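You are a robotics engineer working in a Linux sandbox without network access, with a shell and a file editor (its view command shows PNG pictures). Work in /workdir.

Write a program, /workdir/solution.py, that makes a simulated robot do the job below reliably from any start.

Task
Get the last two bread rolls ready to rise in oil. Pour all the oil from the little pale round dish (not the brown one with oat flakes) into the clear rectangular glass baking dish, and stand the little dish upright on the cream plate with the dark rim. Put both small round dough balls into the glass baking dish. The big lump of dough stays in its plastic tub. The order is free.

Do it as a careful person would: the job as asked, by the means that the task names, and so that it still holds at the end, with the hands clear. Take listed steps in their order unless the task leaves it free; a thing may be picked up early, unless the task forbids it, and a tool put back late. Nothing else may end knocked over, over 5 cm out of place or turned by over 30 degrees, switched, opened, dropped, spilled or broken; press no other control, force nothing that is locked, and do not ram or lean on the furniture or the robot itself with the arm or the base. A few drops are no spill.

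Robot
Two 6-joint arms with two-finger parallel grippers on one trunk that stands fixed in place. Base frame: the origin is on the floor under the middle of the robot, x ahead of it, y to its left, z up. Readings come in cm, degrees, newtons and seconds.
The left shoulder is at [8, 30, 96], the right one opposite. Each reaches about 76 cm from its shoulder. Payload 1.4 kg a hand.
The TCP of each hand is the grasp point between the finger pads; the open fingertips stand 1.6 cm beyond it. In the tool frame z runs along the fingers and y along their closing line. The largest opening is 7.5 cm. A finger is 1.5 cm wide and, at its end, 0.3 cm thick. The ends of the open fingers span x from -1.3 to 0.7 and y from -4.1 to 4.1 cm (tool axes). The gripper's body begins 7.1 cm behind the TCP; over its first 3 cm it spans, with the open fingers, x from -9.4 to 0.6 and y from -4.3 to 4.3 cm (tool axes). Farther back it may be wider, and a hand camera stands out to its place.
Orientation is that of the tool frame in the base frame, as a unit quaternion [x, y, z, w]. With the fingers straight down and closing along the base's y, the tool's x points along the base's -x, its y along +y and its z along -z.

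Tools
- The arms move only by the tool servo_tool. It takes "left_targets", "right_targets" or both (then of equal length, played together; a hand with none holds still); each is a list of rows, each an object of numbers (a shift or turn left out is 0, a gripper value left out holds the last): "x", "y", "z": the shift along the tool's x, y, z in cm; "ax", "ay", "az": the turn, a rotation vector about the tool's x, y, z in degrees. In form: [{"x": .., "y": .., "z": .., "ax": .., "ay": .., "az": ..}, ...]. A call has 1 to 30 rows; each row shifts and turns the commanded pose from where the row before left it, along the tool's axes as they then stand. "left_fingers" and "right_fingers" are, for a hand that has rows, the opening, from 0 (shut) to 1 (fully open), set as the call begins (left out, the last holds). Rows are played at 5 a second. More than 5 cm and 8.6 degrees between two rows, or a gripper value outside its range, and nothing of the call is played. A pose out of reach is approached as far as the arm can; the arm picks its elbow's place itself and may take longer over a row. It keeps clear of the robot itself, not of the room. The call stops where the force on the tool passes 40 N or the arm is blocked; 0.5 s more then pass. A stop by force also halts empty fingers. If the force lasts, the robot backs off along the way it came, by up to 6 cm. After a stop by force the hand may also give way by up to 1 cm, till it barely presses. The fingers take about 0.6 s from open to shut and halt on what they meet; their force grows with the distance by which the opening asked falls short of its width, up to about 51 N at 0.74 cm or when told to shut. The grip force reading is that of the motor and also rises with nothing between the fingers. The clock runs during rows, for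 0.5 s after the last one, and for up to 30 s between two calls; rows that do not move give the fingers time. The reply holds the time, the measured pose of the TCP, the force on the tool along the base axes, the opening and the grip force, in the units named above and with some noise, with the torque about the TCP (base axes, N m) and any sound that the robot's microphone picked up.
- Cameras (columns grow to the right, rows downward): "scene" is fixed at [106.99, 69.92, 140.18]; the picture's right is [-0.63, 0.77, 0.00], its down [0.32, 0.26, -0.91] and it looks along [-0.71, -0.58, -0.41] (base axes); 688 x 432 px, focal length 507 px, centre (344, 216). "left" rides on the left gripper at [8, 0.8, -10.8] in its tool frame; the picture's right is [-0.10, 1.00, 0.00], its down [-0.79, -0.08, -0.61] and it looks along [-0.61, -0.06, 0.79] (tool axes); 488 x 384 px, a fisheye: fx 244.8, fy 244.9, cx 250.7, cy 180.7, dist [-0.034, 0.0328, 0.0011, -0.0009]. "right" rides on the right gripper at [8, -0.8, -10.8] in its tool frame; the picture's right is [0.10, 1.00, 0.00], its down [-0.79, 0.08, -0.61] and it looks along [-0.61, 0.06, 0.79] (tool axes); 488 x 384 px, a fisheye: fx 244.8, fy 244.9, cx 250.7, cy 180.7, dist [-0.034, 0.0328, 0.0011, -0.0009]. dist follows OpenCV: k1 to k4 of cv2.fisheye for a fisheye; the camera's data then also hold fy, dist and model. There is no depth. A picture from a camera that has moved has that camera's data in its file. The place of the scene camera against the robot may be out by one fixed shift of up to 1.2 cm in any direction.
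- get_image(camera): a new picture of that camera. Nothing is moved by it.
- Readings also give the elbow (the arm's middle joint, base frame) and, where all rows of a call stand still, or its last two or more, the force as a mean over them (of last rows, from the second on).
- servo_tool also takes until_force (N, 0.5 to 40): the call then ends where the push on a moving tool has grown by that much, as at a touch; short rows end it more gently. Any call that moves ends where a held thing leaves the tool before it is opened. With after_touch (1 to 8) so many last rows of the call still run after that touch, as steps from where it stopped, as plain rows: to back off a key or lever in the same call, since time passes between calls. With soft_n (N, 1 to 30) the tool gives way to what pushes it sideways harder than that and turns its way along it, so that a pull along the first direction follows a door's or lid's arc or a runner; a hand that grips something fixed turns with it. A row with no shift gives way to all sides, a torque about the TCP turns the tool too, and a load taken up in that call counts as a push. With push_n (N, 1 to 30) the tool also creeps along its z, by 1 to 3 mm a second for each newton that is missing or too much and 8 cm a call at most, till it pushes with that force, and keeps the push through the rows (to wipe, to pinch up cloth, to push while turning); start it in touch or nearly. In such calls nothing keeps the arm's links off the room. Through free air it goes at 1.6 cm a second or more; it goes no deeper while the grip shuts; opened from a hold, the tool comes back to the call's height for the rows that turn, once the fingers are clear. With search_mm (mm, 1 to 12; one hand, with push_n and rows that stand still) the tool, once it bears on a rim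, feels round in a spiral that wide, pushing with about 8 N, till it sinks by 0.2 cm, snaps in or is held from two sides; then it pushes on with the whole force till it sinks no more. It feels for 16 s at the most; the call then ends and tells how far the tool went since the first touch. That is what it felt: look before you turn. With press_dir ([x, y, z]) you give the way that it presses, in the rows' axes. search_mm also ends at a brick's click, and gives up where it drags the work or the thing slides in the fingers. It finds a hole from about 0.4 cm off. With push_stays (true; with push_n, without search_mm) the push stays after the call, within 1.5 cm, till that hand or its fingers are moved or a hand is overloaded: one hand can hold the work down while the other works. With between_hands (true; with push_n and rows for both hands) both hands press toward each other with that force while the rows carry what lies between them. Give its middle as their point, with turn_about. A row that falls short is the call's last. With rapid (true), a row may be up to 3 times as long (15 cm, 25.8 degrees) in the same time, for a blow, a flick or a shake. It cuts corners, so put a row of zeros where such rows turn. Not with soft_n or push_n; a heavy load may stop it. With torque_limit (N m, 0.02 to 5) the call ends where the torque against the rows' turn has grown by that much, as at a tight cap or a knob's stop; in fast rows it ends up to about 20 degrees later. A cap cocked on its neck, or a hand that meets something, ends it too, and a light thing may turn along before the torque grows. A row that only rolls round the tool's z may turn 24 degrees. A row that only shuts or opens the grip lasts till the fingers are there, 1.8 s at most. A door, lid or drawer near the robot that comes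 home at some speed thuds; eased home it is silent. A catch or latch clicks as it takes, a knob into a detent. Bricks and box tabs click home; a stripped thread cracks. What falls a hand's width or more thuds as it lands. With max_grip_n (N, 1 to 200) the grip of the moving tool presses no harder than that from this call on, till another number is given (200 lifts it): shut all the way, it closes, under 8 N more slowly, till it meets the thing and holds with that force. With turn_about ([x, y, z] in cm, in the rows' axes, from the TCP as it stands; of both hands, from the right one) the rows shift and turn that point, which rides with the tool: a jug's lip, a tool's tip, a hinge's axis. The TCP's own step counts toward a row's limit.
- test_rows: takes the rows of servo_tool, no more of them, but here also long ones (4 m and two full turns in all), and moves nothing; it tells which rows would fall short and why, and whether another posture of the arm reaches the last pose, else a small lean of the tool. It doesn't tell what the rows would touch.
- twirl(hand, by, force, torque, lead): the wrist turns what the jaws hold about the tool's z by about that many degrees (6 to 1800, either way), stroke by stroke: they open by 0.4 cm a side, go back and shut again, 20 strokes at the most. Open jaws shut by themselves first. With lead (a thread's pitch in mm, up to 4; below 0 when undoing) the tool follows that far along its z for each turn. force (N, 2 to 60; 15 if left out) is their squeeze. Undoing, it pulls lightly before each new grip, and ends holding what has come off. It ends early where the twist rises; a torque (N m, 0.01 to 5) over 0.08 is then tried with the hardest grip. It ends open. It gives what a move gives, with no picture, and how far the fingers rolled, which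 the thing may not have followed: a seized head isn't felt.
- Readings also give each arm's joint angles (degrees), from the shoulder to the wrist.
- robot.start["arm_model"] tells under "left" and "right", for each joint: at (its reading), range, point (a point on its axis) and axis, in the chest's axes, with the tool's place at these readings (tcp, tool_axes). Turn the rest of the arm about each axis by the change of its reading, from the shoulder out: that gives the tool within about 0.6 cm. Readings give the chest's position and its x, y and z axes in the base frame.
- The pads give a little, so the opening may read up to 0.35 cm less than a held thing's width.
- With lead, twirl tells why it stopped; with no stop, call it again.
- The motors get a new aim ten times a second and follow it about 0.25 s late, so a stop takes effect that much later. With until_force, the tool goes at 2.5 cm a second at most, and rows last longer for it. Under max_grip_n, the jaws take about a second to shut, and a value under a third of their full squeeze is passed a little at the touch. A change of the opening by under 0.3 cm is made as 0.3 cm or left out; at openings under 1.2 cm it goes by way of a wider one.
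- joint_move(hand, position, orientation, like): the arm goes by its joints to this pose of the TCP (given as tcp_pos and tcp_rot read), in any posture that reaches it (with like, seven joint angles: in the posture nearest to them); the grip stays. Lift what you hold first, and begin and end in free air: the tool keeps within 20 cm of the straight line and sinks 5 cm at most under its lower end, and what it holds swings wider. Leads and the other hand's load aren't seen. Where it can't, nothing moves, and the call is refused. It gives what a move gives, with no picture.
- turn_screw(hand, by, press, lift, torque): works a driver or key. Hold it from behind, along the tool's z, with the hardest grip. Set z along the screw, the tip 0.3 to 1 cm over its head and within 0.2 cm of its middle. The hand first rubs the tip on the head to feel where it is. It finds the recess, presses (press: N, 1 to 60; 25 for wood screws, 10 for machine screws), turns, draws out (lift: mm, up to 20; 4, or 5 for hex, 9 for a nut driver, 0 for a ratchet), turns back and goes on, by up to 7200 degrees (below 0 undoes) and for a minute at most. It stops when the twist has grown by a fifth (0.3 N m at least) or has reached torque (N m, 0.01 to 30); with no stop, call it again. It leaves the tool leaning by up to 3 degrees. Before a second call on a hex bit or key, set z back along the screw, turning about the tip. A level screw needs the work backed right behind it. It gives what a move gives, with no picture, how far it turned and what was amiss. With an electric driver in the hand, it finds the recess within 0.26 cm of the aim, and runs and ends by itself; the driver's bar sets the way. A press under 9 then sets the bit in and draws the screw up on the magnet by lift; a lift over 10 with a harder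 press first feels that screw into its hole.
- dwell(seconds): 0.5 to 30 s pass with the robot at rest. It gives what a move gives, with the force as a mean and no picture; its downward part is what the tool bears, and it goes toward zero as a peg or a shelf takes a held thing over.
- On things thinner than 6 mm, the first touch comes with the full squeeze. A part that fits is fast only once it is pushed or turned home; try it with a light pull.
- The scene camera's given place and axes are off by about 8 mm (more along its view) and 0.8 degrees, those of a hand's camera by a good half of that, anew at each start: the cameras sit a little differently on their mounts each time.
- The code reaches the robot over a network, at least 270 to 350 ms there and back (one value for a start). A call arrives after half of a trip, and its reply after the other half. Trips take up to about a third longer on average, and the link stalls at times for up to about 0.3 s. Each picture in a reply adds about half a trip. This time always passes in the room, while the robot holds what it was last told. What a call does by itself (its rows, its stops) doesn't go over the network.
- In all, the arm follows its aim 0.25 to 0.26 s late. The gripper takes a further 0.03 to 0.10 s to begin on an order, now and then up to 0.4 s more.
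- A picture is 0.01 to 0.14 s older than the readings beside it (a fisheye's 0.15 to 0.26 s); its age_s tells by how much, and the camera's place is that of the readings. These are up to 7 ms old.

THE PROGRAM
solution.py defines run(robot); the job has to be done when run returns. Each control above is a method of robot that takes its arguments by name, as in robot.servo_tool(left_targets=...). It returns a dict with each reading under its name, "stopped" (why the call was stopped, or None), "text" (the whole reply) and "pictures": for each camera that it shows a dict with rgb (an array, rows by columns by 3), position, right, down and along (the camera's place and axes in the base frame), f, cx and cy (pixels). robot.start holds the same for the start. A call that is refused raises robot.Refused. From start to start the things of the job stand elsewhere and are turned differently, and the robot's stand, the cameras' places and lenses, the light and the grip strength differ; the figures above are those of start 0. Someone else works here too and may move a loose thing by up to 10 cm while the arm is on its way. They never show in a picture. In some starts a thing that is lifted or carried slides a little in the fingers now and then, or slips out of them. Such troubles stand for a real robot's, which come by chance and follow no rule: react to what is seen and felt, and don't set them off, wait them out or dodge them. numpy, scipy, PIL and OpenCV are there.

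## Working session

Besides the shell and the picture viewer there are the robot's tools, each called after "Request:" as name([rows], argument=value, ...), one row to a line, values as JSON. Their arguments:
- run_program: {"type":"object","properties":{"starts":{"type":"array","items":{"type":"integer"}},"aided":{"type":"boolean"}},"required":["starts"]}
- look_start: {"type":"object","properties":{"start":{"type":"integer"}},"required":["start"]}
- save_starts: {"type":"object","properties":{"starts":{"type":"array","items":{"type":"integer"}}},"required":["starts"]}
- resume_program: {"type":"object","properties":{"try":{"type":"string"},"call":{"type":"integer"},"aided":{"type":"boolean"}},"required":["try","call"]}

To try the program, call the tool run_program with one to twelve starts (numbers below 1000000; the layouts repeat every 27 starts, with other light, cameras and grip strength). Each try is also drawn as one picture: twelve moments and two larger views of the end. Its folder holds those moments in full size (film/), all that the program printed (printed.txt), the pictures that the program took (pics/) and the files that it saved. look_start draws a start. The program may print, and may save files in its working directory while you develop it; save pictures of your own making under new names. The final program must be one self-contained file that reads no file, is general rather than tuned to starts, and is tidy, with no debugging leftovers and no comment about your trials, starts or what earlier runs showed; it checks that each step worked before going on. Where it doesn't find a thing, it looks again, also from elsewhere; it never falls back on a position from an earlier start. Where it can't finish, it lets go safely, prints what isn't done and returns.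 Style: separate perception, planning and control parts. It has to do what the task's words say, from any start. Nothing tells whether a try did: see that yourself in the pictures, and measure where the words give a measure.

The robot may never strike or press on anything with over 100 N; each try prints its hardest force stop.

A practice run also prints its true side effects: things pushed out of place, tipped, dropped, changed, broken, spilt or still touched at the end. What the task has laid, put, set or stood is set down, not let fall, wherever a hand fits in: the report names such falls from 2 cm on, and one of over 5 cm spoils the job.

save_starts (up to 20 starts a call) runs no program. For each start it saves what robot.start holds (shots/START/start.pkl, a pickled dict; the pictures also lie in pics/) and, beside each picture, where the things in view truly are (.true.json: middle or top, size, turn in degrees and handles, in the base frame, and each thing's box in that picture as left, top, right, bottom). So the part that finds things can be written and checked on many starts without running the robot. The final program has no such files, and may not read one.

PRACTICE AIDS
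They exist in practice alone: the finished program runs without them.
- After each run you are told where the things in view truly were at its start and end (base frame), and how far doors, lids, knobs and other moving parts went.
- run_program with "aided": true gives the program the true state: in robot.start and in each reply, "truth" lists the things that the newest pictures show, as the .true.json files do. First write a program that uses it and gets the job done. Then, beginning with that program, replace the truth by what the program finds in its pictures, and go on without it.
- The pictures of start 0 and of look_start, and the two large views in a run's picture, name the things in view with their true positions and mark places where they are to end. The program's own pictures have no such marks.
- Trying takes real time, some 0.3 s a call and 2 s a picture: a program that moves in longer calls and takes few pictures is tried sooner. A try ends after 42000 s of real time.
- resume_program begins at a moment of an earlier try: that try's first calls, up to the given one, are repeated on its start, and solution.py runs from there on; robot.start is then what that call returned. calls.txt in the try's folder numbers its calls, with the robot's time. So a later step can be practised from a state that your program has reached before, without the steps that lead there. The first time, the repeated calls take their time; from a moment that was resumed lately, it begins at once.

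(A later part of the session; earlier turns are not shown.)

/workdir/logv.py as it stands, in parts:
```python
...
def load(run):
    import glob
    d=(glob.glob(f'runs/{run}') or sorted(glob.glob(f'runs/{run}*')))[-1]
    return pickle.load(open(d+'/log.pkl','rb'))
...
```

View /workdir/v/a.png

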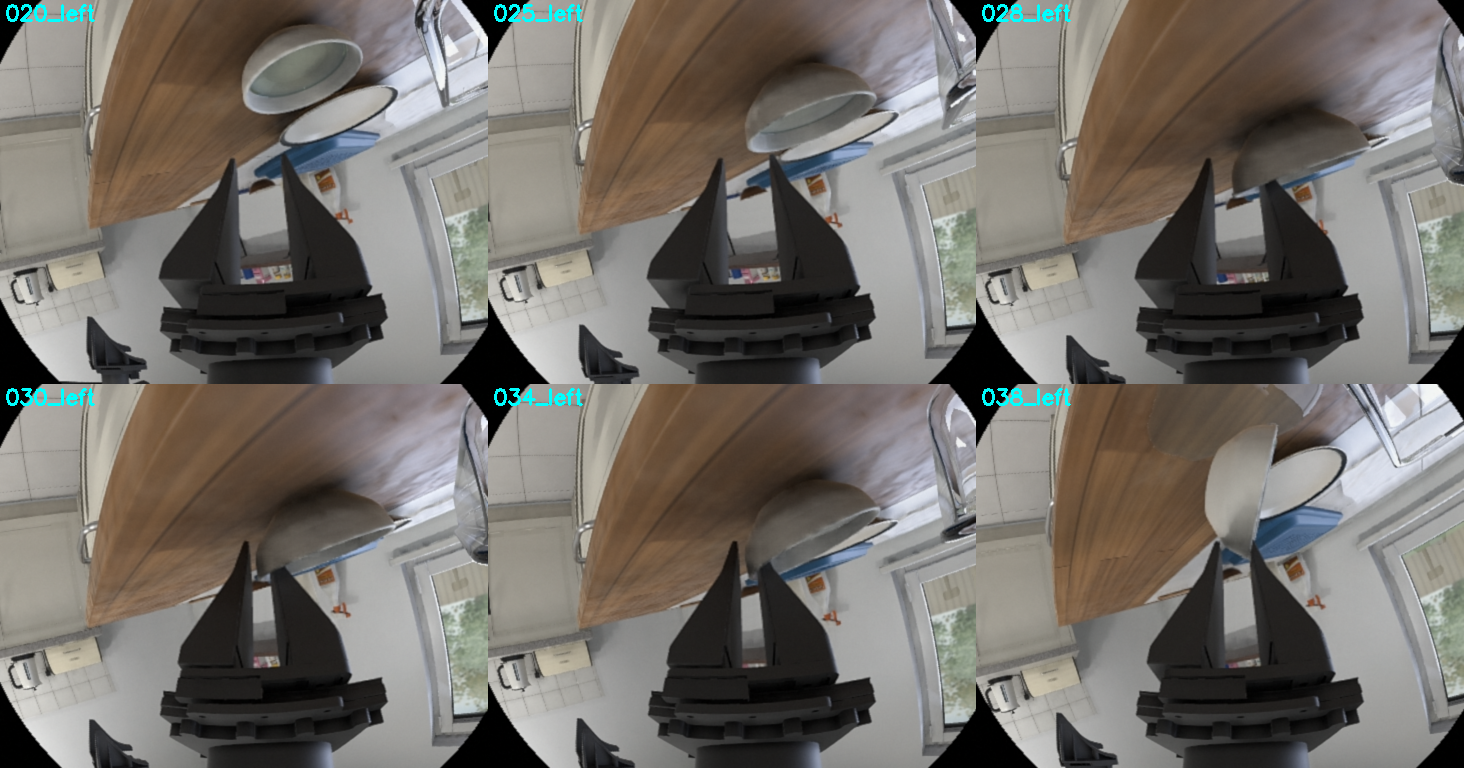

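View /workdir/v/b.png

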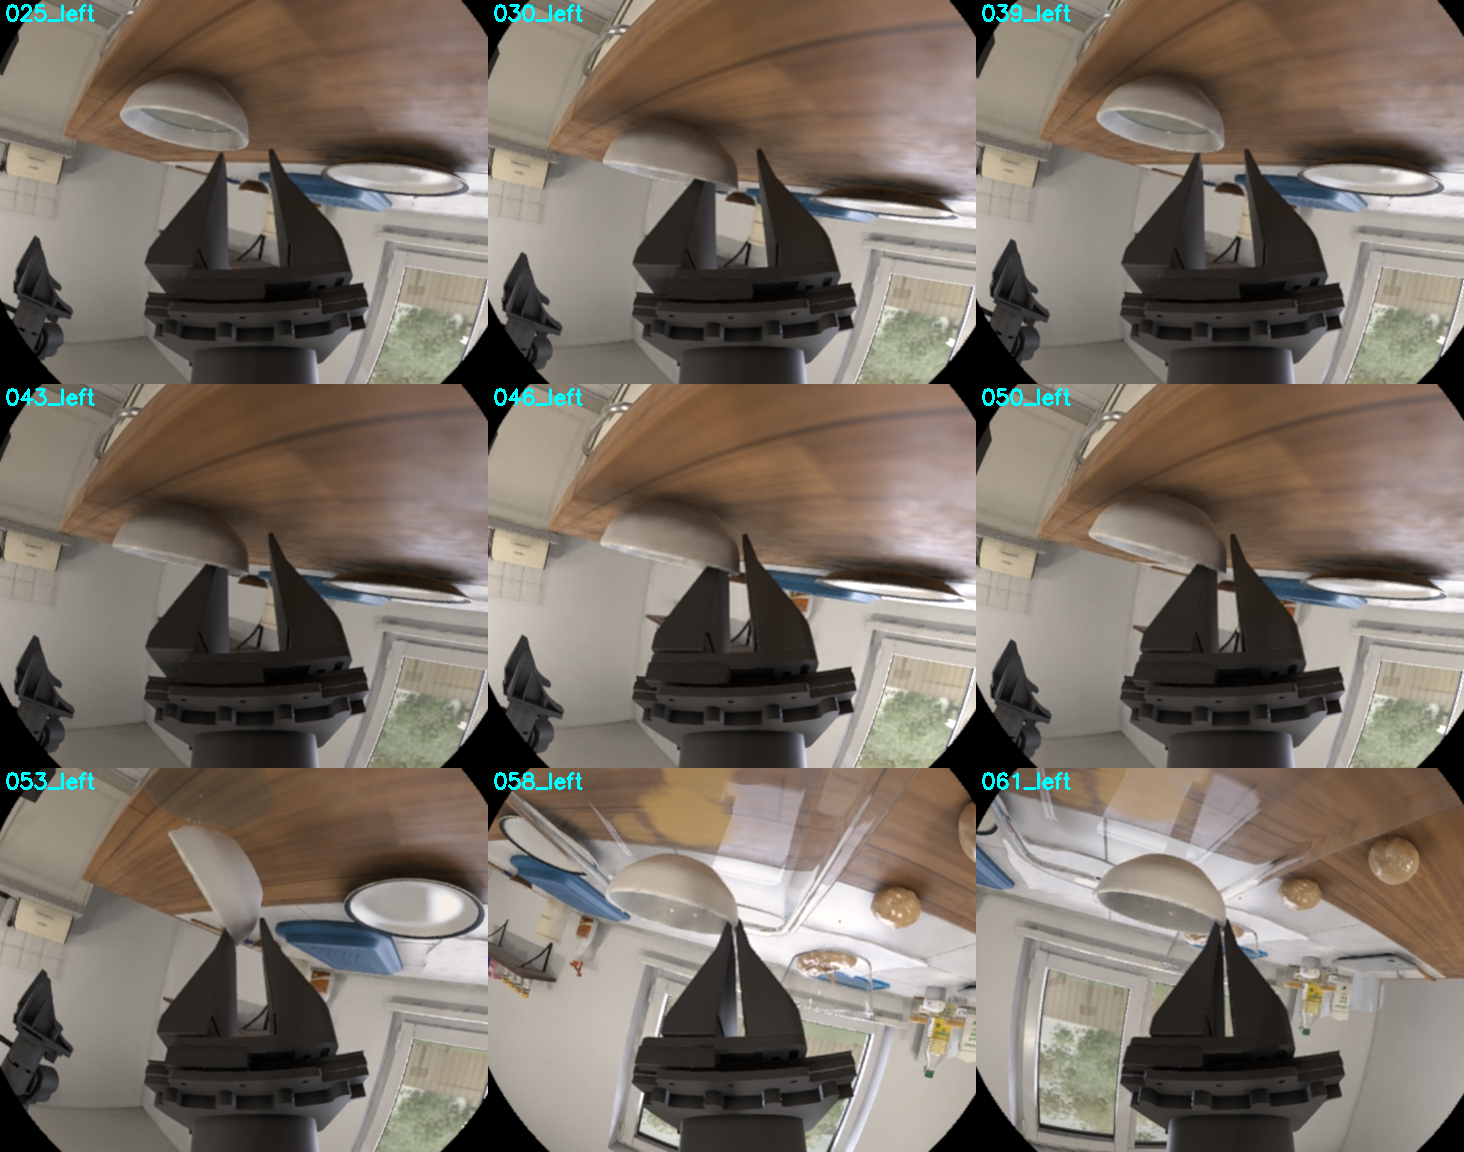

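View /workdir/v/c.png

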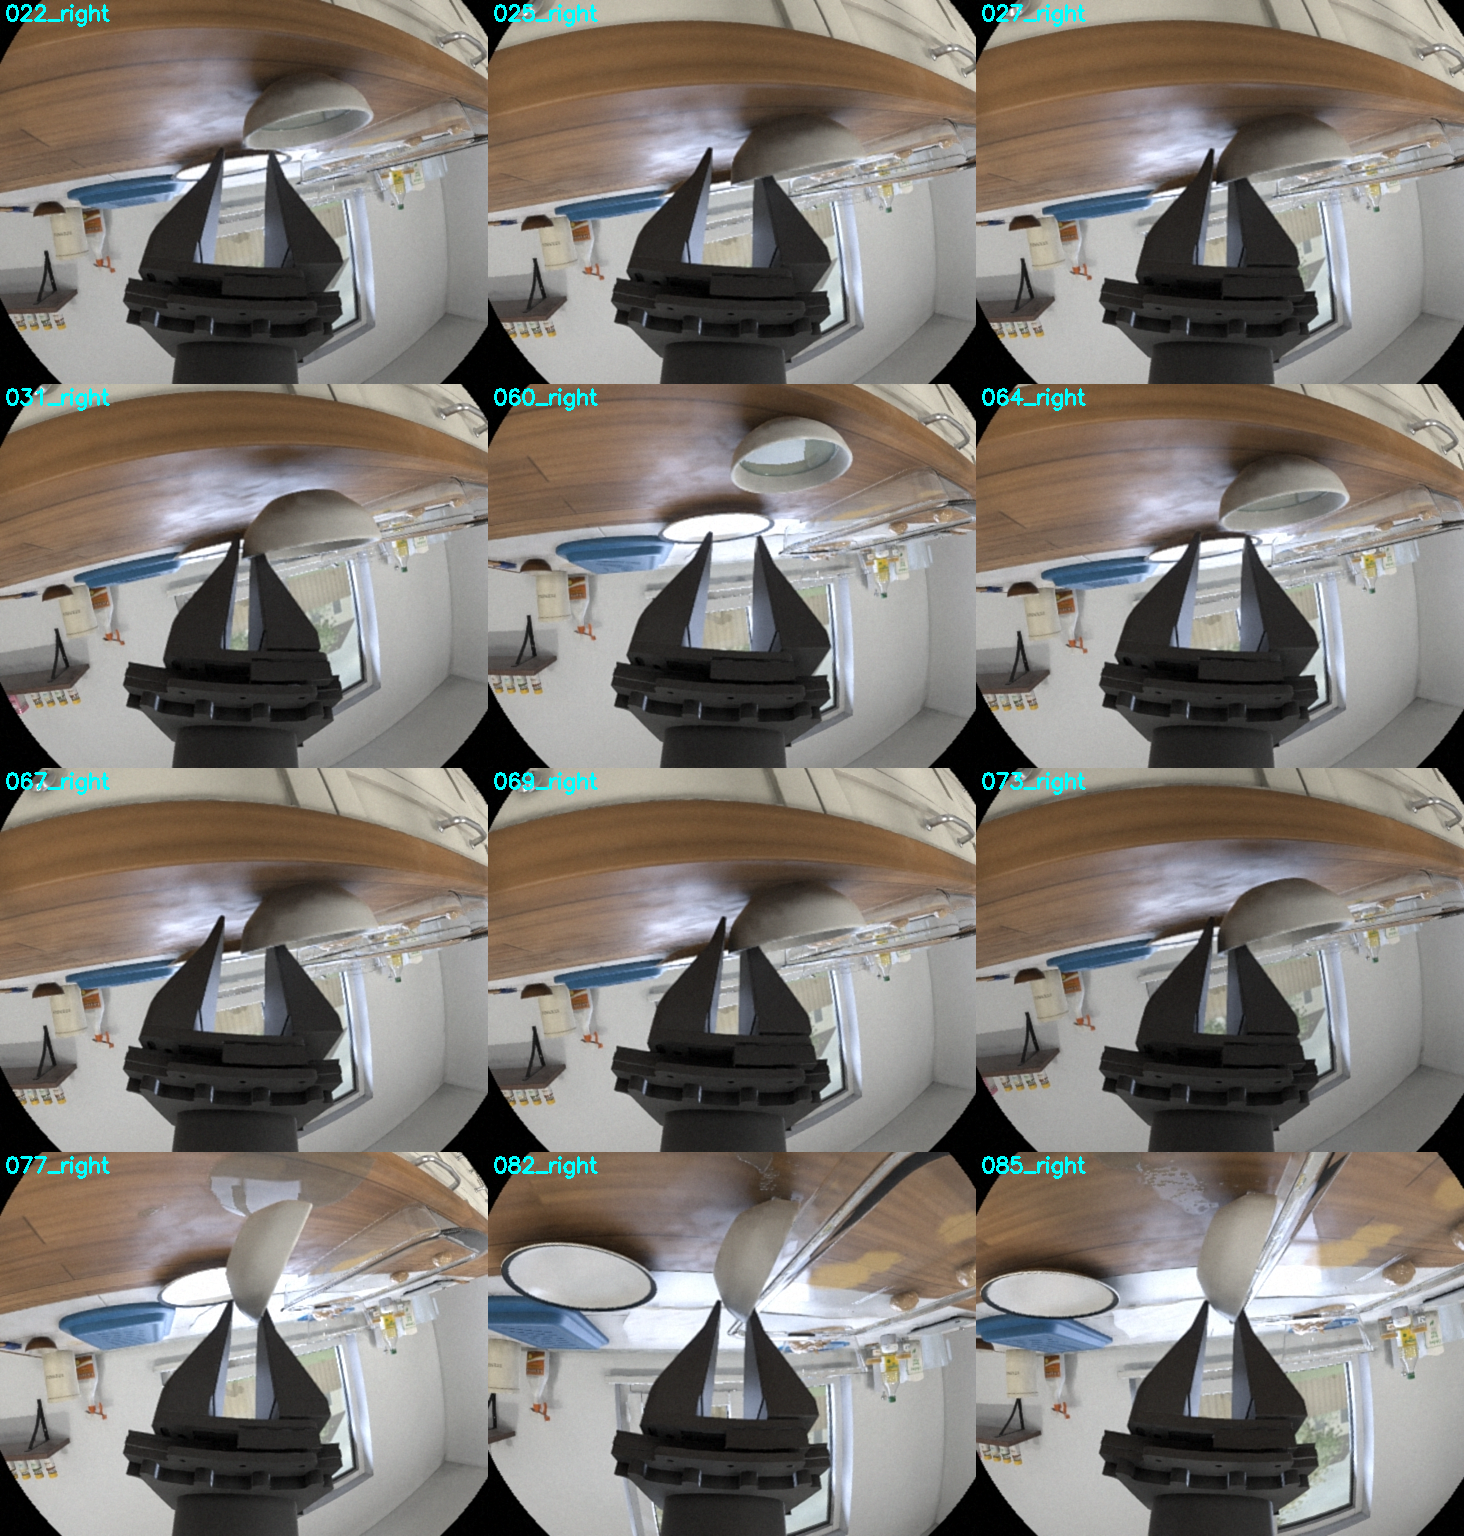

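```bash
cd /workdir; diff old/final_042.py solution.py | grep -v "^[0-9]" | head -120; ls runs | sed 's/_start.*//' | uniq -c | tr '\n' ';'
```

```text
< def glass_clearance(points, glass):
---
> def glass_clearance(points, glass, enters):
>     """The dish is hollow only for a hand that enters it from above."""
<     return corner_distance(np.maximum(inside, outside), above)
---
>     return corner_distance(np.where(enters[..., None], np.maximum(inside, outside), outside), above)
<         rooms.append(glass_clearance(placed, glass))
---
>         rooms.append(glass_clearance(placed, glass, depth_in_glass(poses[..., :3, 3], glass) > 0))
<     choices = grid(np.arange(-75, 76, 15), np.arange(5, 51, 5), np.arange(-90, 91, 15))
---
>     choices = grid(np.arange(-75, 76, 15), np.arange(5, 51, 5), np.arange(-150, 151, 15))
<     poses = pose(middle + 0.2 * axes[:, :, 0] + [0.7, 0.7, 0] * axes[:, :, 2], axes)
<     lift = WORKTOP - apply(poses, points[fingers])[..., 2].min(1)
<     poses = shifted(poses, np.outer(lift, UP))
---
>     poses = pose(middle - PAD[0] * axes[:, :, 0], axes)
>     lift = (apply(poses, points[fingers])[..., 2].min(1) - WORKTOP) / axes[:, 2, 2]
>     poses = shifted(poses, -lift[:, None] * axes[:, :, 2])
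<     score = (2 * np.minimum(room, 2.0) - 4 * np.maximum(lift, 0) + np.interp(margin, [0, 15, 42], [0, 2.25, 3.6])
---
>     score = (np.interp(room, [-10, 0, 2], [-60, 0, 4]) - np.interp(lift, [0, 0.8, 5], [0, 3.2, 40])
>              + np.interp(margin, [0, 15, 42], [0, 2.25, 3.6])
<     places, axes, tipped = (values[tipped < 35] for values in (places, axes, tipped))
---
>     places, axes, tipped = (values[tipped < tipped.min() + 32] for values in (places, axes, tipped))
<         """Lowers the hand at the goal's place till it no longer follows, then eases off."""
---
>         """Lowers the hand at the goal's place till it no longer follows, then eases off.
> 
>         Friction stalls the joints as well, so a halt well above the goal counts only under a firmer push.
>         """
<         for _ in range(7):
---
>         for _ in range(9):
<             if height - self.pose[2, 3] < 0.15 and self.pose[2, 3] - self.aim[2, 3] > 0.9:
---
>             least_lead = 0.9 if self.pose[2, 3] < goal[2, 3] + 0.6 else 2.0
>             if height - self.pose[2, 3] < 0.15 and self.pose[2, 3] - self.aim[2, 3] > least_lead:
> # How far, along the tool's axes, a ball may lie from the middle of the pads without being squeezed out.
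> BALL_LEEWAY = np.array([0.95, 1.3, 1.1])
<             if room > -0.5:
---
>             if room > (-0.5 if self.ball_tries < 3 else -1.2):
<         for _ in range(3):
---
>         for leeway in (1.0, 1.25, 1.5):
<             miss = near.frame[:3, 3] + grip[:3, 3] - arm.pose[:3, 3]
<             if np.hypot(*miss[:2]) < 1.3 and miss[2] > -2.1:
---
>             miss = (near.frame[:3, 3] + grip[:3, 3] - arm.pose[:3, 3]) @ arm.pose[:3, :3]
>             if np.all(np.abs(miss) < leeway * BALL_LEEWAY):
      1 003;      1 004;      1 005;      1 006;      8 007;      1 008;      1 009;      1 010;      1 011;      2 012;      4 013;      6 014;      6 015;      1 016;      1 017;     12 018;      3 019;      6 020;      1 021;      1 022;     10 023;      6 024;      1 025;      8 026;     12 027;      1 028;      1 029;      1 030;      1 031;      1 032;      1 033;     10 034;      3 035;     12 036;      1 037;      1 038;     10 039;      8 040;     12 041;     12 042;      3 043;      1 044;      1 045;      1 046;      1 047;      1 048;      1 049;      1 050;      8 051;     12 052;
```

```bash
cd /workdir; cat > gl.py <<'E'
# gl.py RUN FROM TO : grip log
import sys,pickle,numpy as np
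L=pickle.load(open(f'runs/{sys.argv[1]}/log.pkl','rb'))
a,b=int(sys.argv[2]),int(sys.argv[3])
for i,(n,k,o) in enumerate(L):
    if not a<=i<=b: continue
    h='left' if 'left_targets' in k or k.get('camera')=='left' else 'right' if 'right_targets' in k or k.get('camera')=='right' else None
    t=[(x['centre'],x.get('tilt')) for x in o.get('truth') or [] if x['name']=='oil dish']
    s=''
    for hh in ([h] if h else ['left','right']):
        if hh+'_gripper_width' in o: s+=' %s z%.1f w%.2f g%.1f F%s'%(hh[0],o[hh+'_tcp_pos'][2],o[hh+'_gripper_width'],o[hh+'_grasp_force'],o[hh+'_wrist_force'])
    print(i,n[:5],k.get('tag','')[-28:],'t%.1f'%o.get('time_s',0),s,{x:round(v,2) for x,v in k.items() if 'fing' in x or 'max_g' in x} or '',len(k.get((h or '')+'_targets',[])) or '',t if n=='get_image' else '',o.get('stopped') or '')
E
ls runs/027_start250313 runs/034_start904117; python gl.py 027_start250313 18 40; python gl.py 034_start904117 18 45
```

```text
runs/027_start250313:
calls.txt
dbg.txt
film
film.png
log.pkl
pics
printed.txt
solution.py

runs/034_start904117:
calls.txt
dbg.txt
film
film.png
log.pkl
pics
printed.txt
solution.py
18 servo lower_onto_wall.settle t41.9  l z96.5 w2.62 g0.1 F[-0.8, -0.6, 2.9]  7  
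19 get_i pick_bowl.lower_onto_wall t0.0    [] 
20 servo lower_onto_wall.settle t44.8  l z93.4 w2.62 g0.1 F[2.9, -1.9, 0.8]  6  
21 get_i pick_bowl.lower_onto_wall t0.0    [] 
22 servo pick_bowl.grip t47.3  l z93.4 w0.34 g52.0 F[1.0, -0.3, 2.4] {'max_grip_n': 200.0, 'left_fingers': 0.0} 4  
23 get_i pick_bowl.watch_bowl t0.0    [] 
24 servo pick_bowl.settle t50.0  l z93.6 w0.34 g52.0 F[-0.7, 1.4, -2.9]  5  
25 servo pick_bowl.settle t51.7  l z95.1 w0.34 g51.7 F[4.4, -3.5, -1.7]  4  
26 get_i pick_bowl.watch_bowl t0.0    [] 
27 servo pick_bowl.settle t55.8  l z101.4 w0.34 g51.5 F[-0.9, 0.8, -3.4]  12  
28 get_i pick_bowl.watch_bowl t0.0    [] 
29 get_i pour.glance t0.0    [] 
30 servo pour.travel t60.9  l z102.3 w0.00 g37.4 F[0.7, -0.1, 0.9]  27  stopped in row 11 (left hand): the held thing left the tool; the commanded pose is now the measured one
31 dwell recover.wait t62.3  l z102.3 w0.00 g37.5 F[-0.2, 0.0, 0.4] r z112.0 w7.50 g0.1 F[-0.5, 0.8, -1.4]    
32 get_i recover.watch_bowl t0.0    [] 
33 servo park.travel t68.3  l z111.8 w0.00 g37.6 F[-0.2, -1.1, -1.8]  22  
34 get_i do_oil.search t0.0    [] 
35 servo look_down_on.travel t75.0  r z109.1 w7.50 g0.1 F[-4.7, -3.7, -4.2] {'max_grip_n': 200.0, 'right_fingers': 1.0} 23  
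36 get_i search.look_down_on t0.0    [] 
37 get_i search.anchor t0.0    [] 
38 get_i do_oil.search t0.0    [] 
39 servo park.travel t83.6  r z112.0 w7.50 g0.1 F[-0.5, 2.2, -1.6]  23  
40 servo look_down_on.travel t88.6  l z109.2 w7.50 g0.0 F[-4.9, 4.2, -4.5] {'max_grip_n': 200.0, 'left_fingers': 1.0} 20  
18 servo lower_onto_wall.settle t40.1  l z95.4 w2.62 g0.0 F[-0.2, 1.2, 2.4]  7  
19 get_i pick_bowl.lower_onto_wall t0.0    [([44.1, -7.0, 91.5], 0)] 
20 servo lower_onto_wall.settle t42.9  l z92.3 w2.62 g0.1 F[1.2, 0.7, 1.6]  7  
21 get_i pick_bowl.lower_onto_wall t0.0    [([44.1, -7.0, 91.5], 0)] 
22 servo lower_onto_wall.settle t44.7  l z92.1 w2.62 g0.0 F[-3.2, 3.0, 1.9]  2  
23 servo pick_bowl.grip t46.7  l z92.3 w1.01 g57.8 F[-2.7, 2.6, 2.1] {'max_grip_n': 200.0, 'left_fingers': 0.0} 4  
24 get_i pick_bowl.watch_bowl t0.0    [([44.1, -7.2, 91.5], 0)] 
25 servo pick_bowl.settle t48.9  l z92.5 w0.99 g58.2 F[0.4, 2.1, -1.0]  4  
26 servo pick_bowl.settle t50.6  l z92.9 w0.99 g57.4 F[-4.2, 3.6, -4.0]  4  
27 get_i pick_bowl.watch_bowl t0.0    [([43.4, -6.6, 91.9], 4)] 
28 servo pick_bowl.settle t54.6  l z100.4 w0.99 g58.2 F[-2.0, 1.7, -3.7]  13  
29 get_i pick_bowl.watch_bowl t0.0    [([44.1, -7.3, 99.4], 2)] 
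30 get_i pour.glance t0.0    [([44.1, -7.3, 99.5], 2)] 
31 servo pour.travel t63.2  l z99.7 w0.29 g58.0 F[0.0, 1.1, -0.1]  30  
32 get_i pour.watch_bowl t0.0    [([52.7, 27.0, 97.8], 3)] 
33 get_i pour.glance t0.0    [([52.7, 27.0, 97.8], 3)] 
34 servo pour.travel t67.3  l z101.3 w0.29 g57.8 F[-4.0, 0.2, -3.4]  9  
35 get_i pour.watch_bowl t0.0    [([53.4, 28.0, 99.4], 3)] 
36 get_i pour.glance t0.0    [([53.4, 28.0, 99.4], 3)] 
37 servo do_oil.pour t75.7  l z105.4 w0.26 g58.3 F[7.2, -3.3, 3.3]  30  
38 servo do_oil.pour t81.7  l z105.9 w0.26 g58.0 F[1.9, -1.0, 1.0]  26  
39 dwell pour.wait t85.5  l z105.9 w0.26 g57.9 F[0.6, 0.2, 1.3] r z112.0 w7.50 g0.0 F[-0.8, 0.4, -1.8]    
40 get_i pour.watch_bowl t0.0    [([54.8, 24.0, 103.1], 111)] 
41 servo do_oil.pour t92.5  l z101.1 w0.26 g58.1 F[4.7, 0.3, 1.5]  28  
42 get_i and_bowl_on_plate.watch_bowl t0.0    [([53.7, 27.7, 99.1], 3)] 
43 get_i stand_bowl_on_plate.glance t0.0    [([53.7, 27.7, 99.1], 3)] 
44 servo stand_bowl_on_plate.travel t98.2  l z101.3 w0.22 g58.2 F[-9.0, 5.1, -4.8]  17  
45 get_i stand_bowl_on_plate.glance t0.0    [([60.8, -3.4, 99.3], 2)] 
```

```bash
cd /workdir; cat > sl.py <<'E'
# list changes of the opening while the bowl is held
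import sys,pickle,glob,numpy as np
tot=0
for d in sorted(glob.glob('runs/0*')):
    if int(d[5:8])<14: continue
    try: L=pickle.load(open(d+'/log.pkl','rb'))
    except Exception: continue
    hand=None; out=[]; n_h=0
    for i,(n,k,o) in enumerate(L):
        for h in ('left','right'):
            if h+'_fingers' in k:
                if k[h+'_fingers']==0 and k.get('max_grip_n',200)>10: hand=h; w=o[h+'_gripper_width']; w0=w; t0=o['time_s']; n_h+=1; z0=o[h+'_tcp_pos'][2]; g=o[h+'_grasp_force']
                elif h==hand: hand=None
        if hand and hand+'_gripper_width' in o and n!='get_image':
            w2=o[hand+'_gripper_width']
            if abs(w2-w)>0.1: out.append('#%d %s dt%.0f dz%.1f %.2f->%.2f g%.0f/%.0f'%(i,k.get('tag','')[-18:],o['time_s']-t0,o[hand+'_tcp_pos'][2]-z0,w,w2,g,o[hand+'_grasp_force']))
            w=w2
    tot+=n_h>0
    if out: print(d[5:],'|'.join(out))
print(tot)
E
python sl.py; head -c 1500 exp_grip.py; echo; head -c 1500 exp_grip2.py; sed -n 1,60p src/a_geom.py
```

```text
014_start11 #97 et_down.touch_down dt69 dz0.8 0.63->0.40 g55/55
014_start5 #38 do_oil.pour dt41 dz7.6 0.62->0.25 g57/57
015_start25 #41 wl_on_plate.travel dt43 dz8.3 0.88->0.66 g55/54|#57 et_down.touch_down dt65 dz1.3 0.63->0.42 g55/54
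015_start31 #45 do_oil.pour dt45 dz6.9 0.75->0.60 g57/57
018_start61 #29 pour.travel dt13 dz9.2 0.65->0.00 g55/38|#67 do_oil.pour dt39 dz6.8 0.61->0.17 g55/55
018_start63 #25 pick_bowl.settle dt4 dz1.9 0.91->0.21 g52/51|#27 pick_bowl.settle dt8 dz9.7 0.21->0.00 g52/36|#56 pick_bowl.settle dt8 dz7.9 0.91->0.39 g52/52
018_start70 #38 do_oil.pour dt32 dz12.3 0.80->0.67 g51/51
018_start77 #31 pour.travel dt13 dz8.9 0.82->0.00 g52/36
019_start77 #31 pour.travel dt16 dz7.7 0.94->0.74 g15/35|#44 wl_on_plate.travel dt50 dz8.9 0.70->0.23 g15/10
023_start25 #37 do_oil.pour dt30 dz13.6 0.84->0.32 g54/54
023_start63 #31 pour.travel dt17 dz6.8 1.04->0.94 g53/52
027_start250313 #30 pour.travel dt14 dz8.9 0.34->0.00 g52/37|#62 pour.travel dt13 dz8.2 0.38->0.00 g52/38
027_start904117 #33 pour.travel dt16 dz7.7 0.29->0.18 g58/58
034_start1004 #32 pour.travel dt16 dz7.2 0.97->0.85 g58/57
034_start820555 #33 pour.travel dt14 dz7.5 1.01->0.90 g54/54
034_start904117 #31 pour.travel dt16 dz7.4 0.99->0.29 g58/58
036_start41014 #25 pick_bowl.settle dt4 dz0.6 0.97->1.10 g53/0|#27 pick_bowl.settle dt8 dz7.9 1.10->0.92 g53/53|#30 pour.travel dt17 dz7.5 0.92->0.81 g53/53|#34 pour.travel dt22 dz8.0 0.81->0.71 g53/53|#40 do_oil.pour dt34 dz13.1 0.71->0.16 g53/53
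041_start52006 #41 do_oil.pour dt37 dz13.5 0.92->0.82 g57/57
041_start52011 #29 pick_bowl.settle dt8 dz8.1 0.97->0.68 g52/52|#80 do_oil.pour dt29 dz13.0 1.01->0.90 g52/52
043_start52020 #43 do_oil.pour dt42 dz6.5 0.90->0.79 g60/60
043_start52023 #31 pour.travel dt18 dz7.3 0.96->0.82 g56/56
96
import numpy as np
np.set_printoptions(precision=2, suppress=True, linewidth=200)
from scipy.spatial.transform import Rotation
def run(robot):
    s=robot.start; R=Rotation.from_quat(s['left_tcp_rot']).as_matrix()
    def row(v): 
        v=R.T@np.array(v,float); return dict(x=v[0],y=v[1],z=v[2])
    def say(n,r): print('%s t%.1f w%.2f F%.1f z%.1f'%(n,r['time_s'],r['left_gripper_width'],r['left_grasp_force'],r['left_tcp_pos'][2]),r['left_wrist_force'],r['stopped']); return r
    def look(r):
        o=robot.get_image(camera='left'); p=np.array(r['left_tcp_pos'])
        t=min([t for t in o['truth'] if t['name']=='dough ball'],key=lambda t:np.linalg.norm(t['centre']-p))
        c=np.array(t['corners']); print('   ball',t['centre']-p,'top',round(t['top_z']-t['centre'][2],1),'extent',np.ptp(c@R,axis=0))
    say('start',s)
    #VARIANT



np.set_printoptions(precision=2, suppress=True, linewidth=200)
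def run(robot):
    import io, contextlib
    A=Arm(robot,'left'); out=[]
    def say(n):
        r=A.reply; out.append('%s t%.1f w%.2f F%.1f z%.1f %s'%(n,r['time_s'],r['left_gripper_width'],r['left_grasp_force'],r['left_tcp_pos'][2],r['stopped'] or ''))
    def look():
        o=robot.get_image(camera='left'); p=A.pose[:3,3]; R=A.pose[:3,:3]
        t=min([t for t in o['truth'] if t['name']=='dough ball'],key=lambda t:np.linalg.norm(t['centre']-p))
        out.append('   ball in tool %s top %.1f'%((t['centre']-p)@R,t['top_z']-t['centre'][2]))
    with contextlib.redirect_stdout(io.StringIO()):
        P=A.pose; say('start'); look()
        A.grip(STOP,1,max_grip_n=FORCE); say('grip')
        A.grip(None,3); say('grip')
        up=reachable_near(A.kinematics,shifted(P,8*UP),12)
        A.move(up,speed=8); say('lift'); look()
        A.move(shifted(up,[-4,-12,0])); say('carry'); look()
        A.move(up); say('carry')
        A.read(robot.dwell(seconds=5)); say('wait'); look()
        A.move(shifted(P,0.3*UP),speed=8); A.grip(6.5,1); A.move(up); say('left'); look()
    print('\n'.join(out))
"""Pours the oil into the glass dish, stands its little dish on the plate and lays both dough balls in the glass.

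Perception fits the things' outlines to the edges in a picture, planning picks poses that are in reach and
clear of the dishes, control moves the arms through them, and the job checks each step before the next.
The little oil dish is called the bowl here. Lengths are in cm and angles in degrees, in the base frame.
"""
import itertools
from dataclasses import dataclass, field, replace

import cv2
import numpy as np
from scipy import optimize
from scipy.spatial.transform import Rotation

# ======================================== Sizes and geometry ========================================

WORKTOP = 90.0
BOWL_RADIUS, BOWL_HEIGHT, BOWL_WALL, BOWL_SLOPE = 4.2, 3.0, 0.3, 14.0
PLATE_RADIUS, PLATE_HEIGHT, PLATE_FLOOR = 8.9, 1.9, 0.4
GLASS_RIM, GLASS_CORNER, GLASS_HANDLE = np.array([16.3, 11.2]), 4.0, 19.7
GLASS_HEIGHT, GLASS_FLOOR = 5.5, 0.5
BALL_RADIUS, BALL_MIDDLE = 2.45, 1.75
FULL_OPENING = 7.5
UP = np.array([0.0, 0.0, 1.0])
HANDS = ("left", "right")
WORK_AREA = ((26.0, -40.0), (82.0, 64.0))


def rot(vector):
    return Rotation.from_rotvec(np.asarray(vector, float), degrees=True).as_matrix()


def rotvec(matrix):
    return Rotation.from_matrix(matrix).as_rotvec(degrees=True)


def pose(position=(0, 0, 0), axes=np.eye(3)):
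    position, axes = np.asarray(position, float), np.asarray(axes, float)
    result = np.zeros(np.broadcast_shapes(position.shape[:-1], axes.shape[:-2]) + (4, 4))
    result[..., :3, :3], result[..., :3, 3], result[..., 3, 3] = axes, position, 1
    return result


def shifted(frame, shift):
    return pose(frame[..., :3, 3] + shift, frame[..., :3, :3])


def apply(frame, points):
    return np.asarray(points, float) @ np.swapaxes(frame[..., :3, :3], -1, -2) + frame[..., None, :3, 3]


def inverse(frame):
    return np.linalg.inv(frame)


def unit(vector):
    return vector / np.linalg.norm(vector, axis=-1, keepdims=True)


def distance(a, b):
```

```bash
cd /workdir; python gl.py 036_start41014 20 46; echo; python gl.py 041_start52011 20 34; echo; python gl.py 018_start63 20 30;  python gl.py 018_start63 50 62; python gl.py 019_start77 20 48
```

```text
20 servo lower_onto_wall.settle t46.4  l z92.9 w2.60 g0.1 F[3.0, -1.7, 2.7]  6  
21 get_i pick_bowl.lower_onto_wall t0.0    [] 
22 servo pick_bowl.grip t48.9  l z93.2 w0.99 g52.7 F[0.4, 1.0, 2.6] {'max_grip_n': 200.0, 'left_fingers': 0.0} 4  
23 get_i pick_bowl.watch_bowl t0.0    [] 
24 servo pick_bowl.settle t51.2  l z93.2 w0.97 g53.3 F[1.3, -1.4, -1.3]  4  
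25 servo pick_bowl.settle t52.9  l z93.8 w1.10 g0.3 F[-0.7, -0.5, -4.1]  4  
26 get_i pick_bowl.watch_bowl t0.0    [] 
27 servo pick_bowl.settle t57.0  l z101.1 w0.92 g53.1 F[-1.5, 0.2, -3.5]  13  
28 get_i pick_bowl.watch_bowl t0.0    [] 
29 get_i pour.glance t0.0    [] 
30 servo pour.travel t65.7  l z100.7 w0.81 g52.8 F[-4.7, 0.0, -2.7]  30  
31 servo pour.travel t67.4  l z100.5 w0.81 g53.1 F[-4.0, -1.2, -3.1]  4  
32 get_i pour.watch_bowl t0.0    [] 
33 get_i pour.glance t0.0    [] 
34 servo pour.travel t71.0  l z101.2 w0.71 g53.2 F[-9.2, -0.4, -5.3]  4  
35 get_i pour.watch_bowl t0.0    [] 
36 get_i pour.glance t0.0    [] 
37 servo pour.travel t74.4  l z100.7 w0.71 g53.3 F[-3.2, -0.8, -5.1]  3  
38 get_i pour.watch_bowl t0.0    [] 
39 get_i pour.glance t0.0    [] 
40 servo do_oil.pour t83.0  l z106.2 w0.16 g52.9 F[8.0, -2.2, 3.1]  30  
41 servo do_oil.pour t89.0  l z107.2 w0.16 g53.3 F[-0.9, 2.3, 1.4]  26  
42 dwell pour.wait t92.9  l z107.2 w0.16 g53.3 F[-0.2, 1.4, -0.2] r z112.1 w7.50 g0.0 F[-0.8, 1.0, -1.5]    
43 get_i pour.watch_bowl t0.0    [] 
44 servo do_oil.pour t100.0  l z101.1 w0.16 g52.4 F[4.5, -0.8, 1.3]  28  
45 get_i and_bowl_on_plate.watch_bowl t0.0    [] 
46 get_i stand_bowl_on_plate.glance t0.0    [] 

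20 get_i pick_bowl.lower_onto_wall t0.0    [] 
21 servo lower_onto_wall.settle t49.4  l z92.4 w2.59 g0.0 F[-0.2, 1.0, 1.1]  6  
22 get_i pick_bowl.lower_onto_wall t0.0    [] 
23 servo lower_onto_wall.settle t51.3  l z92.4 w2.63 g0.1 F[-3.2, 4.1, 1.1]  2  
24 servo pick_bowl.grip t53.1  l z92.6 w1.01 g51.8 F[-1.3, 1.4, 1.0] {'max_grip_n': 200.0, 'left_fingers': 0.0} 4  
25 get_i pick_bowl.watch_bowl t0.0    [] 
26 servo pick_bowl.settle t55.4  l z93.0 w0.97 g52.3 F[-0.3, 1.0, -2.3]  4  
27 servo pick_bowl.settle t57.0  l z93.4 w0.97 g52.2 F[1.3, -0.3, -3.7]  4  
28 get_i pick_bowl.watch_bowl t0.0    [] 
29 servo pick_bowl.settle t61.1  l z100.7 w0.68 g52.0 F[-4.2, 2.2, -4.2]  13  
30 get_i pick_bowl.watch_bowl t0.0    [] 
31 servo touch_down.settle t64.9  l z95.7 w0.68 g51.8 F[1.5, 0.0, 1.4]  12  
32 servo set_down.touch_down t66.4  l z94.8 w0.68 g51.7 F[0.0, 1.8, 0.8]  3  
33 servo set_down.touch_down t67.8  l z94.3 w0.68 g52.1 F[-1.2, 1.4, -0.2]  3  
34 servo set_down.touch_down t69.3  l z93.9 w0.68 g52.1 F[0.6, -0.7, 0.7]  3  

20 servo pick_bowl.settle t43.0  l z93.0 w2.65 g0.0 F[1.0, 0.1, 2.8]  6  
21 get_i do_oil.pick_bowl t0.0    [([41.2, -5.2, 91.5], 0)] 
22 servo pick_bowl.grip t45.6  l z93.0 w0.91 g52.0 F[-0.6, 0.7, 1.6] {'max_grip_n': 200.0, 'left_fingers': 0.0} 4  
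23 get_i pick_bowl.watch_bowl t0.0    [([41.2, -5.1, 91.5], 1)] 
24 servo pick_bowl.settle t48.2  l z93.2 w0.91 g52.3 F[0.2, 0.9, -3.2]  5  
25 servo pick_bowl.settle t49.9  l z94.9 w0.21 g50.9 F[-0.2, -0.1, -2.2]  4  
26 get_i pick_bowl.watch_bowl t0.0    [([40.6, -5.1, 91.9], 11)] 
27 servo pick_bowl.settle t54.0  l z102.7 w0.00 g36.1 F[0.5, -0.4, 1.3]  13  stopped in row 12 (left hand): the held thing left the tool; the commanded pose is now the measured one
28 dwell recover.wait t55.4  l z102.7 w0.00 g36.5 F[0.2, -0.6, 0.9] r z111.9 w7.49 g0.0 F[0.3, -0.1, -0.2]    
29 get_i recover.watch_bowl t0.0    [([43.9, 0.8, 91.5], 0)] 
30 servo park.travel t62.2  l z111.9 w0.00 g36.1 F[-2.8, -3.0, -5.2]  26  
50 servo pick_bowl.settle t102.5  l z92.9 w2.57 g0.1 F[1.0, 0.1, 1.7]  2  
51 servo pick_bowl.grip t104.4  l z93.2 w0.91 g52.2 F[0.1, 0.7, 1.7] {'max_grip_n': 200.0, 'left_fingers': 0.0} 4  
52 get_i pick_bowl.watch_bowl t0.0    [([44.0, 0.3, 91.6], 3)] 
53 servo pick_bowl.settle t106.8  l z93.3 w0.91 g52.1 F[-0.2, 0.9, -2.8]  4  
54 servo pick_bowl.settle t108.5  l z94.1 w0.91 g51.9 F[-0.1, 0.4, -3.2]  4  
55 get_i pick_bowl.watch_bowl t0.0    [([43.1, 0.9, 92.4], 3)] 
56 servo pick_bowl.settle t112.5  l z101.1 w0.39 g51.9 F[0.7, -0.1, -4.1]  12  
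57 get_i pick_bowl.watch_bowl t0.0    [([43.8, 0.4, 98.9], 1)] 
58 get_i pour.glance t0.0    [([43.8, 0.4, 98.9], 1)] 
59 servo pour.travel t120.0  l z101.2 w0.39 g52.0 F[-5.9, -2.0, -3.6]  24  
60 get_i pour.watch_bowl t0.0    [([50.7, 27.1, 99.3], 2)] 
61 get_i pour.glance t0.0    [([50.7, 27.1, 99.3], 2)] 
62 servo do_oil.pour t128.7  l z105.9 w0.39 g52.5 F[-9.2, 3.8, -5.2]  30  
20 get_i do_oil.pick_bowl t0.0    [([45.2, -2.5, 91.5], 0)] 
21 servo pick_bowl.settle t52.6  l z92.6 w2.61 g0.0 F[0.8, 0.1, 1.6]  6  
22 get_i do_oil.pick_bowl t0.0    [([45.2, -2.5, 91.5], 0)] 
23 servo pick_bowl.grip t56.0  l z92.6 w0.94 g14.6 F[-0.3, 0.7, 1.1] {'max_grip_n': 15.0, 'left_fingers': 0.0} 4  
24 get_i pick_bowl.watch_bowl t0.0    [([45.1, -2.5, 91.6], 1)] 
25 servo pick_bowl.settle t58.5  l z92.9 w0.94 g13.1 F[-3.3, 2.1, -3.0]  5  
26 servo pick_bowl.settle t60.1  l z94.1 w0.94 g13.7 F[0.9, -0.9, -1.7]  4  
27 get_i pick_bowl.watch_bowl t0.0    [([44.4, -2.1, 92.8], 4)] 
28 servo pick_bowl.settle t64.1  l z100.9 w0.94 g13.0 F[0.3, 0.6, -3.9]  12  
29 get_i pick_bowl.watch_bowl t0.0    [([45.2, -2.8, 99.8], 1)] 
30 get_i pour.glance t0.0    [([45.2, -2.8, 99.8], 1)] 
31 servo pour.travel t72.0  l z100.2 w0.74 g35.0 F[-5.2, 0.1, -2.3]  27  
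32 get_i pour.watch_bowl t0.0    [([57.3, 28.6, 99.1], 4)] 
33 get_i pour.glance t0.0    [([57.3, 28.6, 99.1], 4)] 
34 servo pour.travel t76.6  l z100.0 w0.70 g34.6 F[-3.7, -0.1, -3.5]  11  
35 get_i pour.watch_bowl t0.0    [([53.4, 28.5, 98.7], 1)] 
36 get_i pour.glance t0.0    [([53.4, 28.5, 98.7], 1)] 
37 servo do_oil.pour t84.8  l z105.1 w0.70 g34.5 F[2.7, -0.6, 0.8]  30  
38 servo do_oil.pour t90.9  l z104.7 w0.70 g34.1 F[5.1, -3.1, -0.7]  26  
39 dwell pour.wait t94.8  l z104.7 w0.70 g33.9 F[5.4, -2.2, -0.8] r z112.1 w7.49 g0.1 F[-1.0, 1.9, -2.4]    
40 get_i pour.watch_bowl t0.0    [([56.2, 24.9, 101.4], 109)] 
41 servo do_oil.pour t100.2  l z100.2 w0.70 g34.4 F[4.4, 0.0, 0.6]  20  
42 get_i and_bowl_on_plate.watch_bowl t0.0    [([53.5, 28.6, 98.9], 1)] 
43 get_i stand_bowl_on_plate.glance t0.0    [([53.5, 28.6, 98.9], 1)] 
44 servo stand_bowl_on_plate.travel t106.0  l z101.4 w0.23 g9.8 F[-4.8, 3.1, -2.3]  17  
45 get_i stand_bowl_on_plate.glance t0.0    [([61.9, -0.2, 99.0], 3)] 
46 servo do_oil.stand_bowl_on_plate t108.9  l z95.7 w0.23 g9.6 F[13.1, -6.0, 2.0]  6  
47 get_i do_oil.stand_bowl_on_plate t0.0    [([61.8, -0.2, 92.7], 4)] 
48 get_i stand_bowl_on_plate.glance t0.0    [([61.8, -0.2, 92.7], 5)] 
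```

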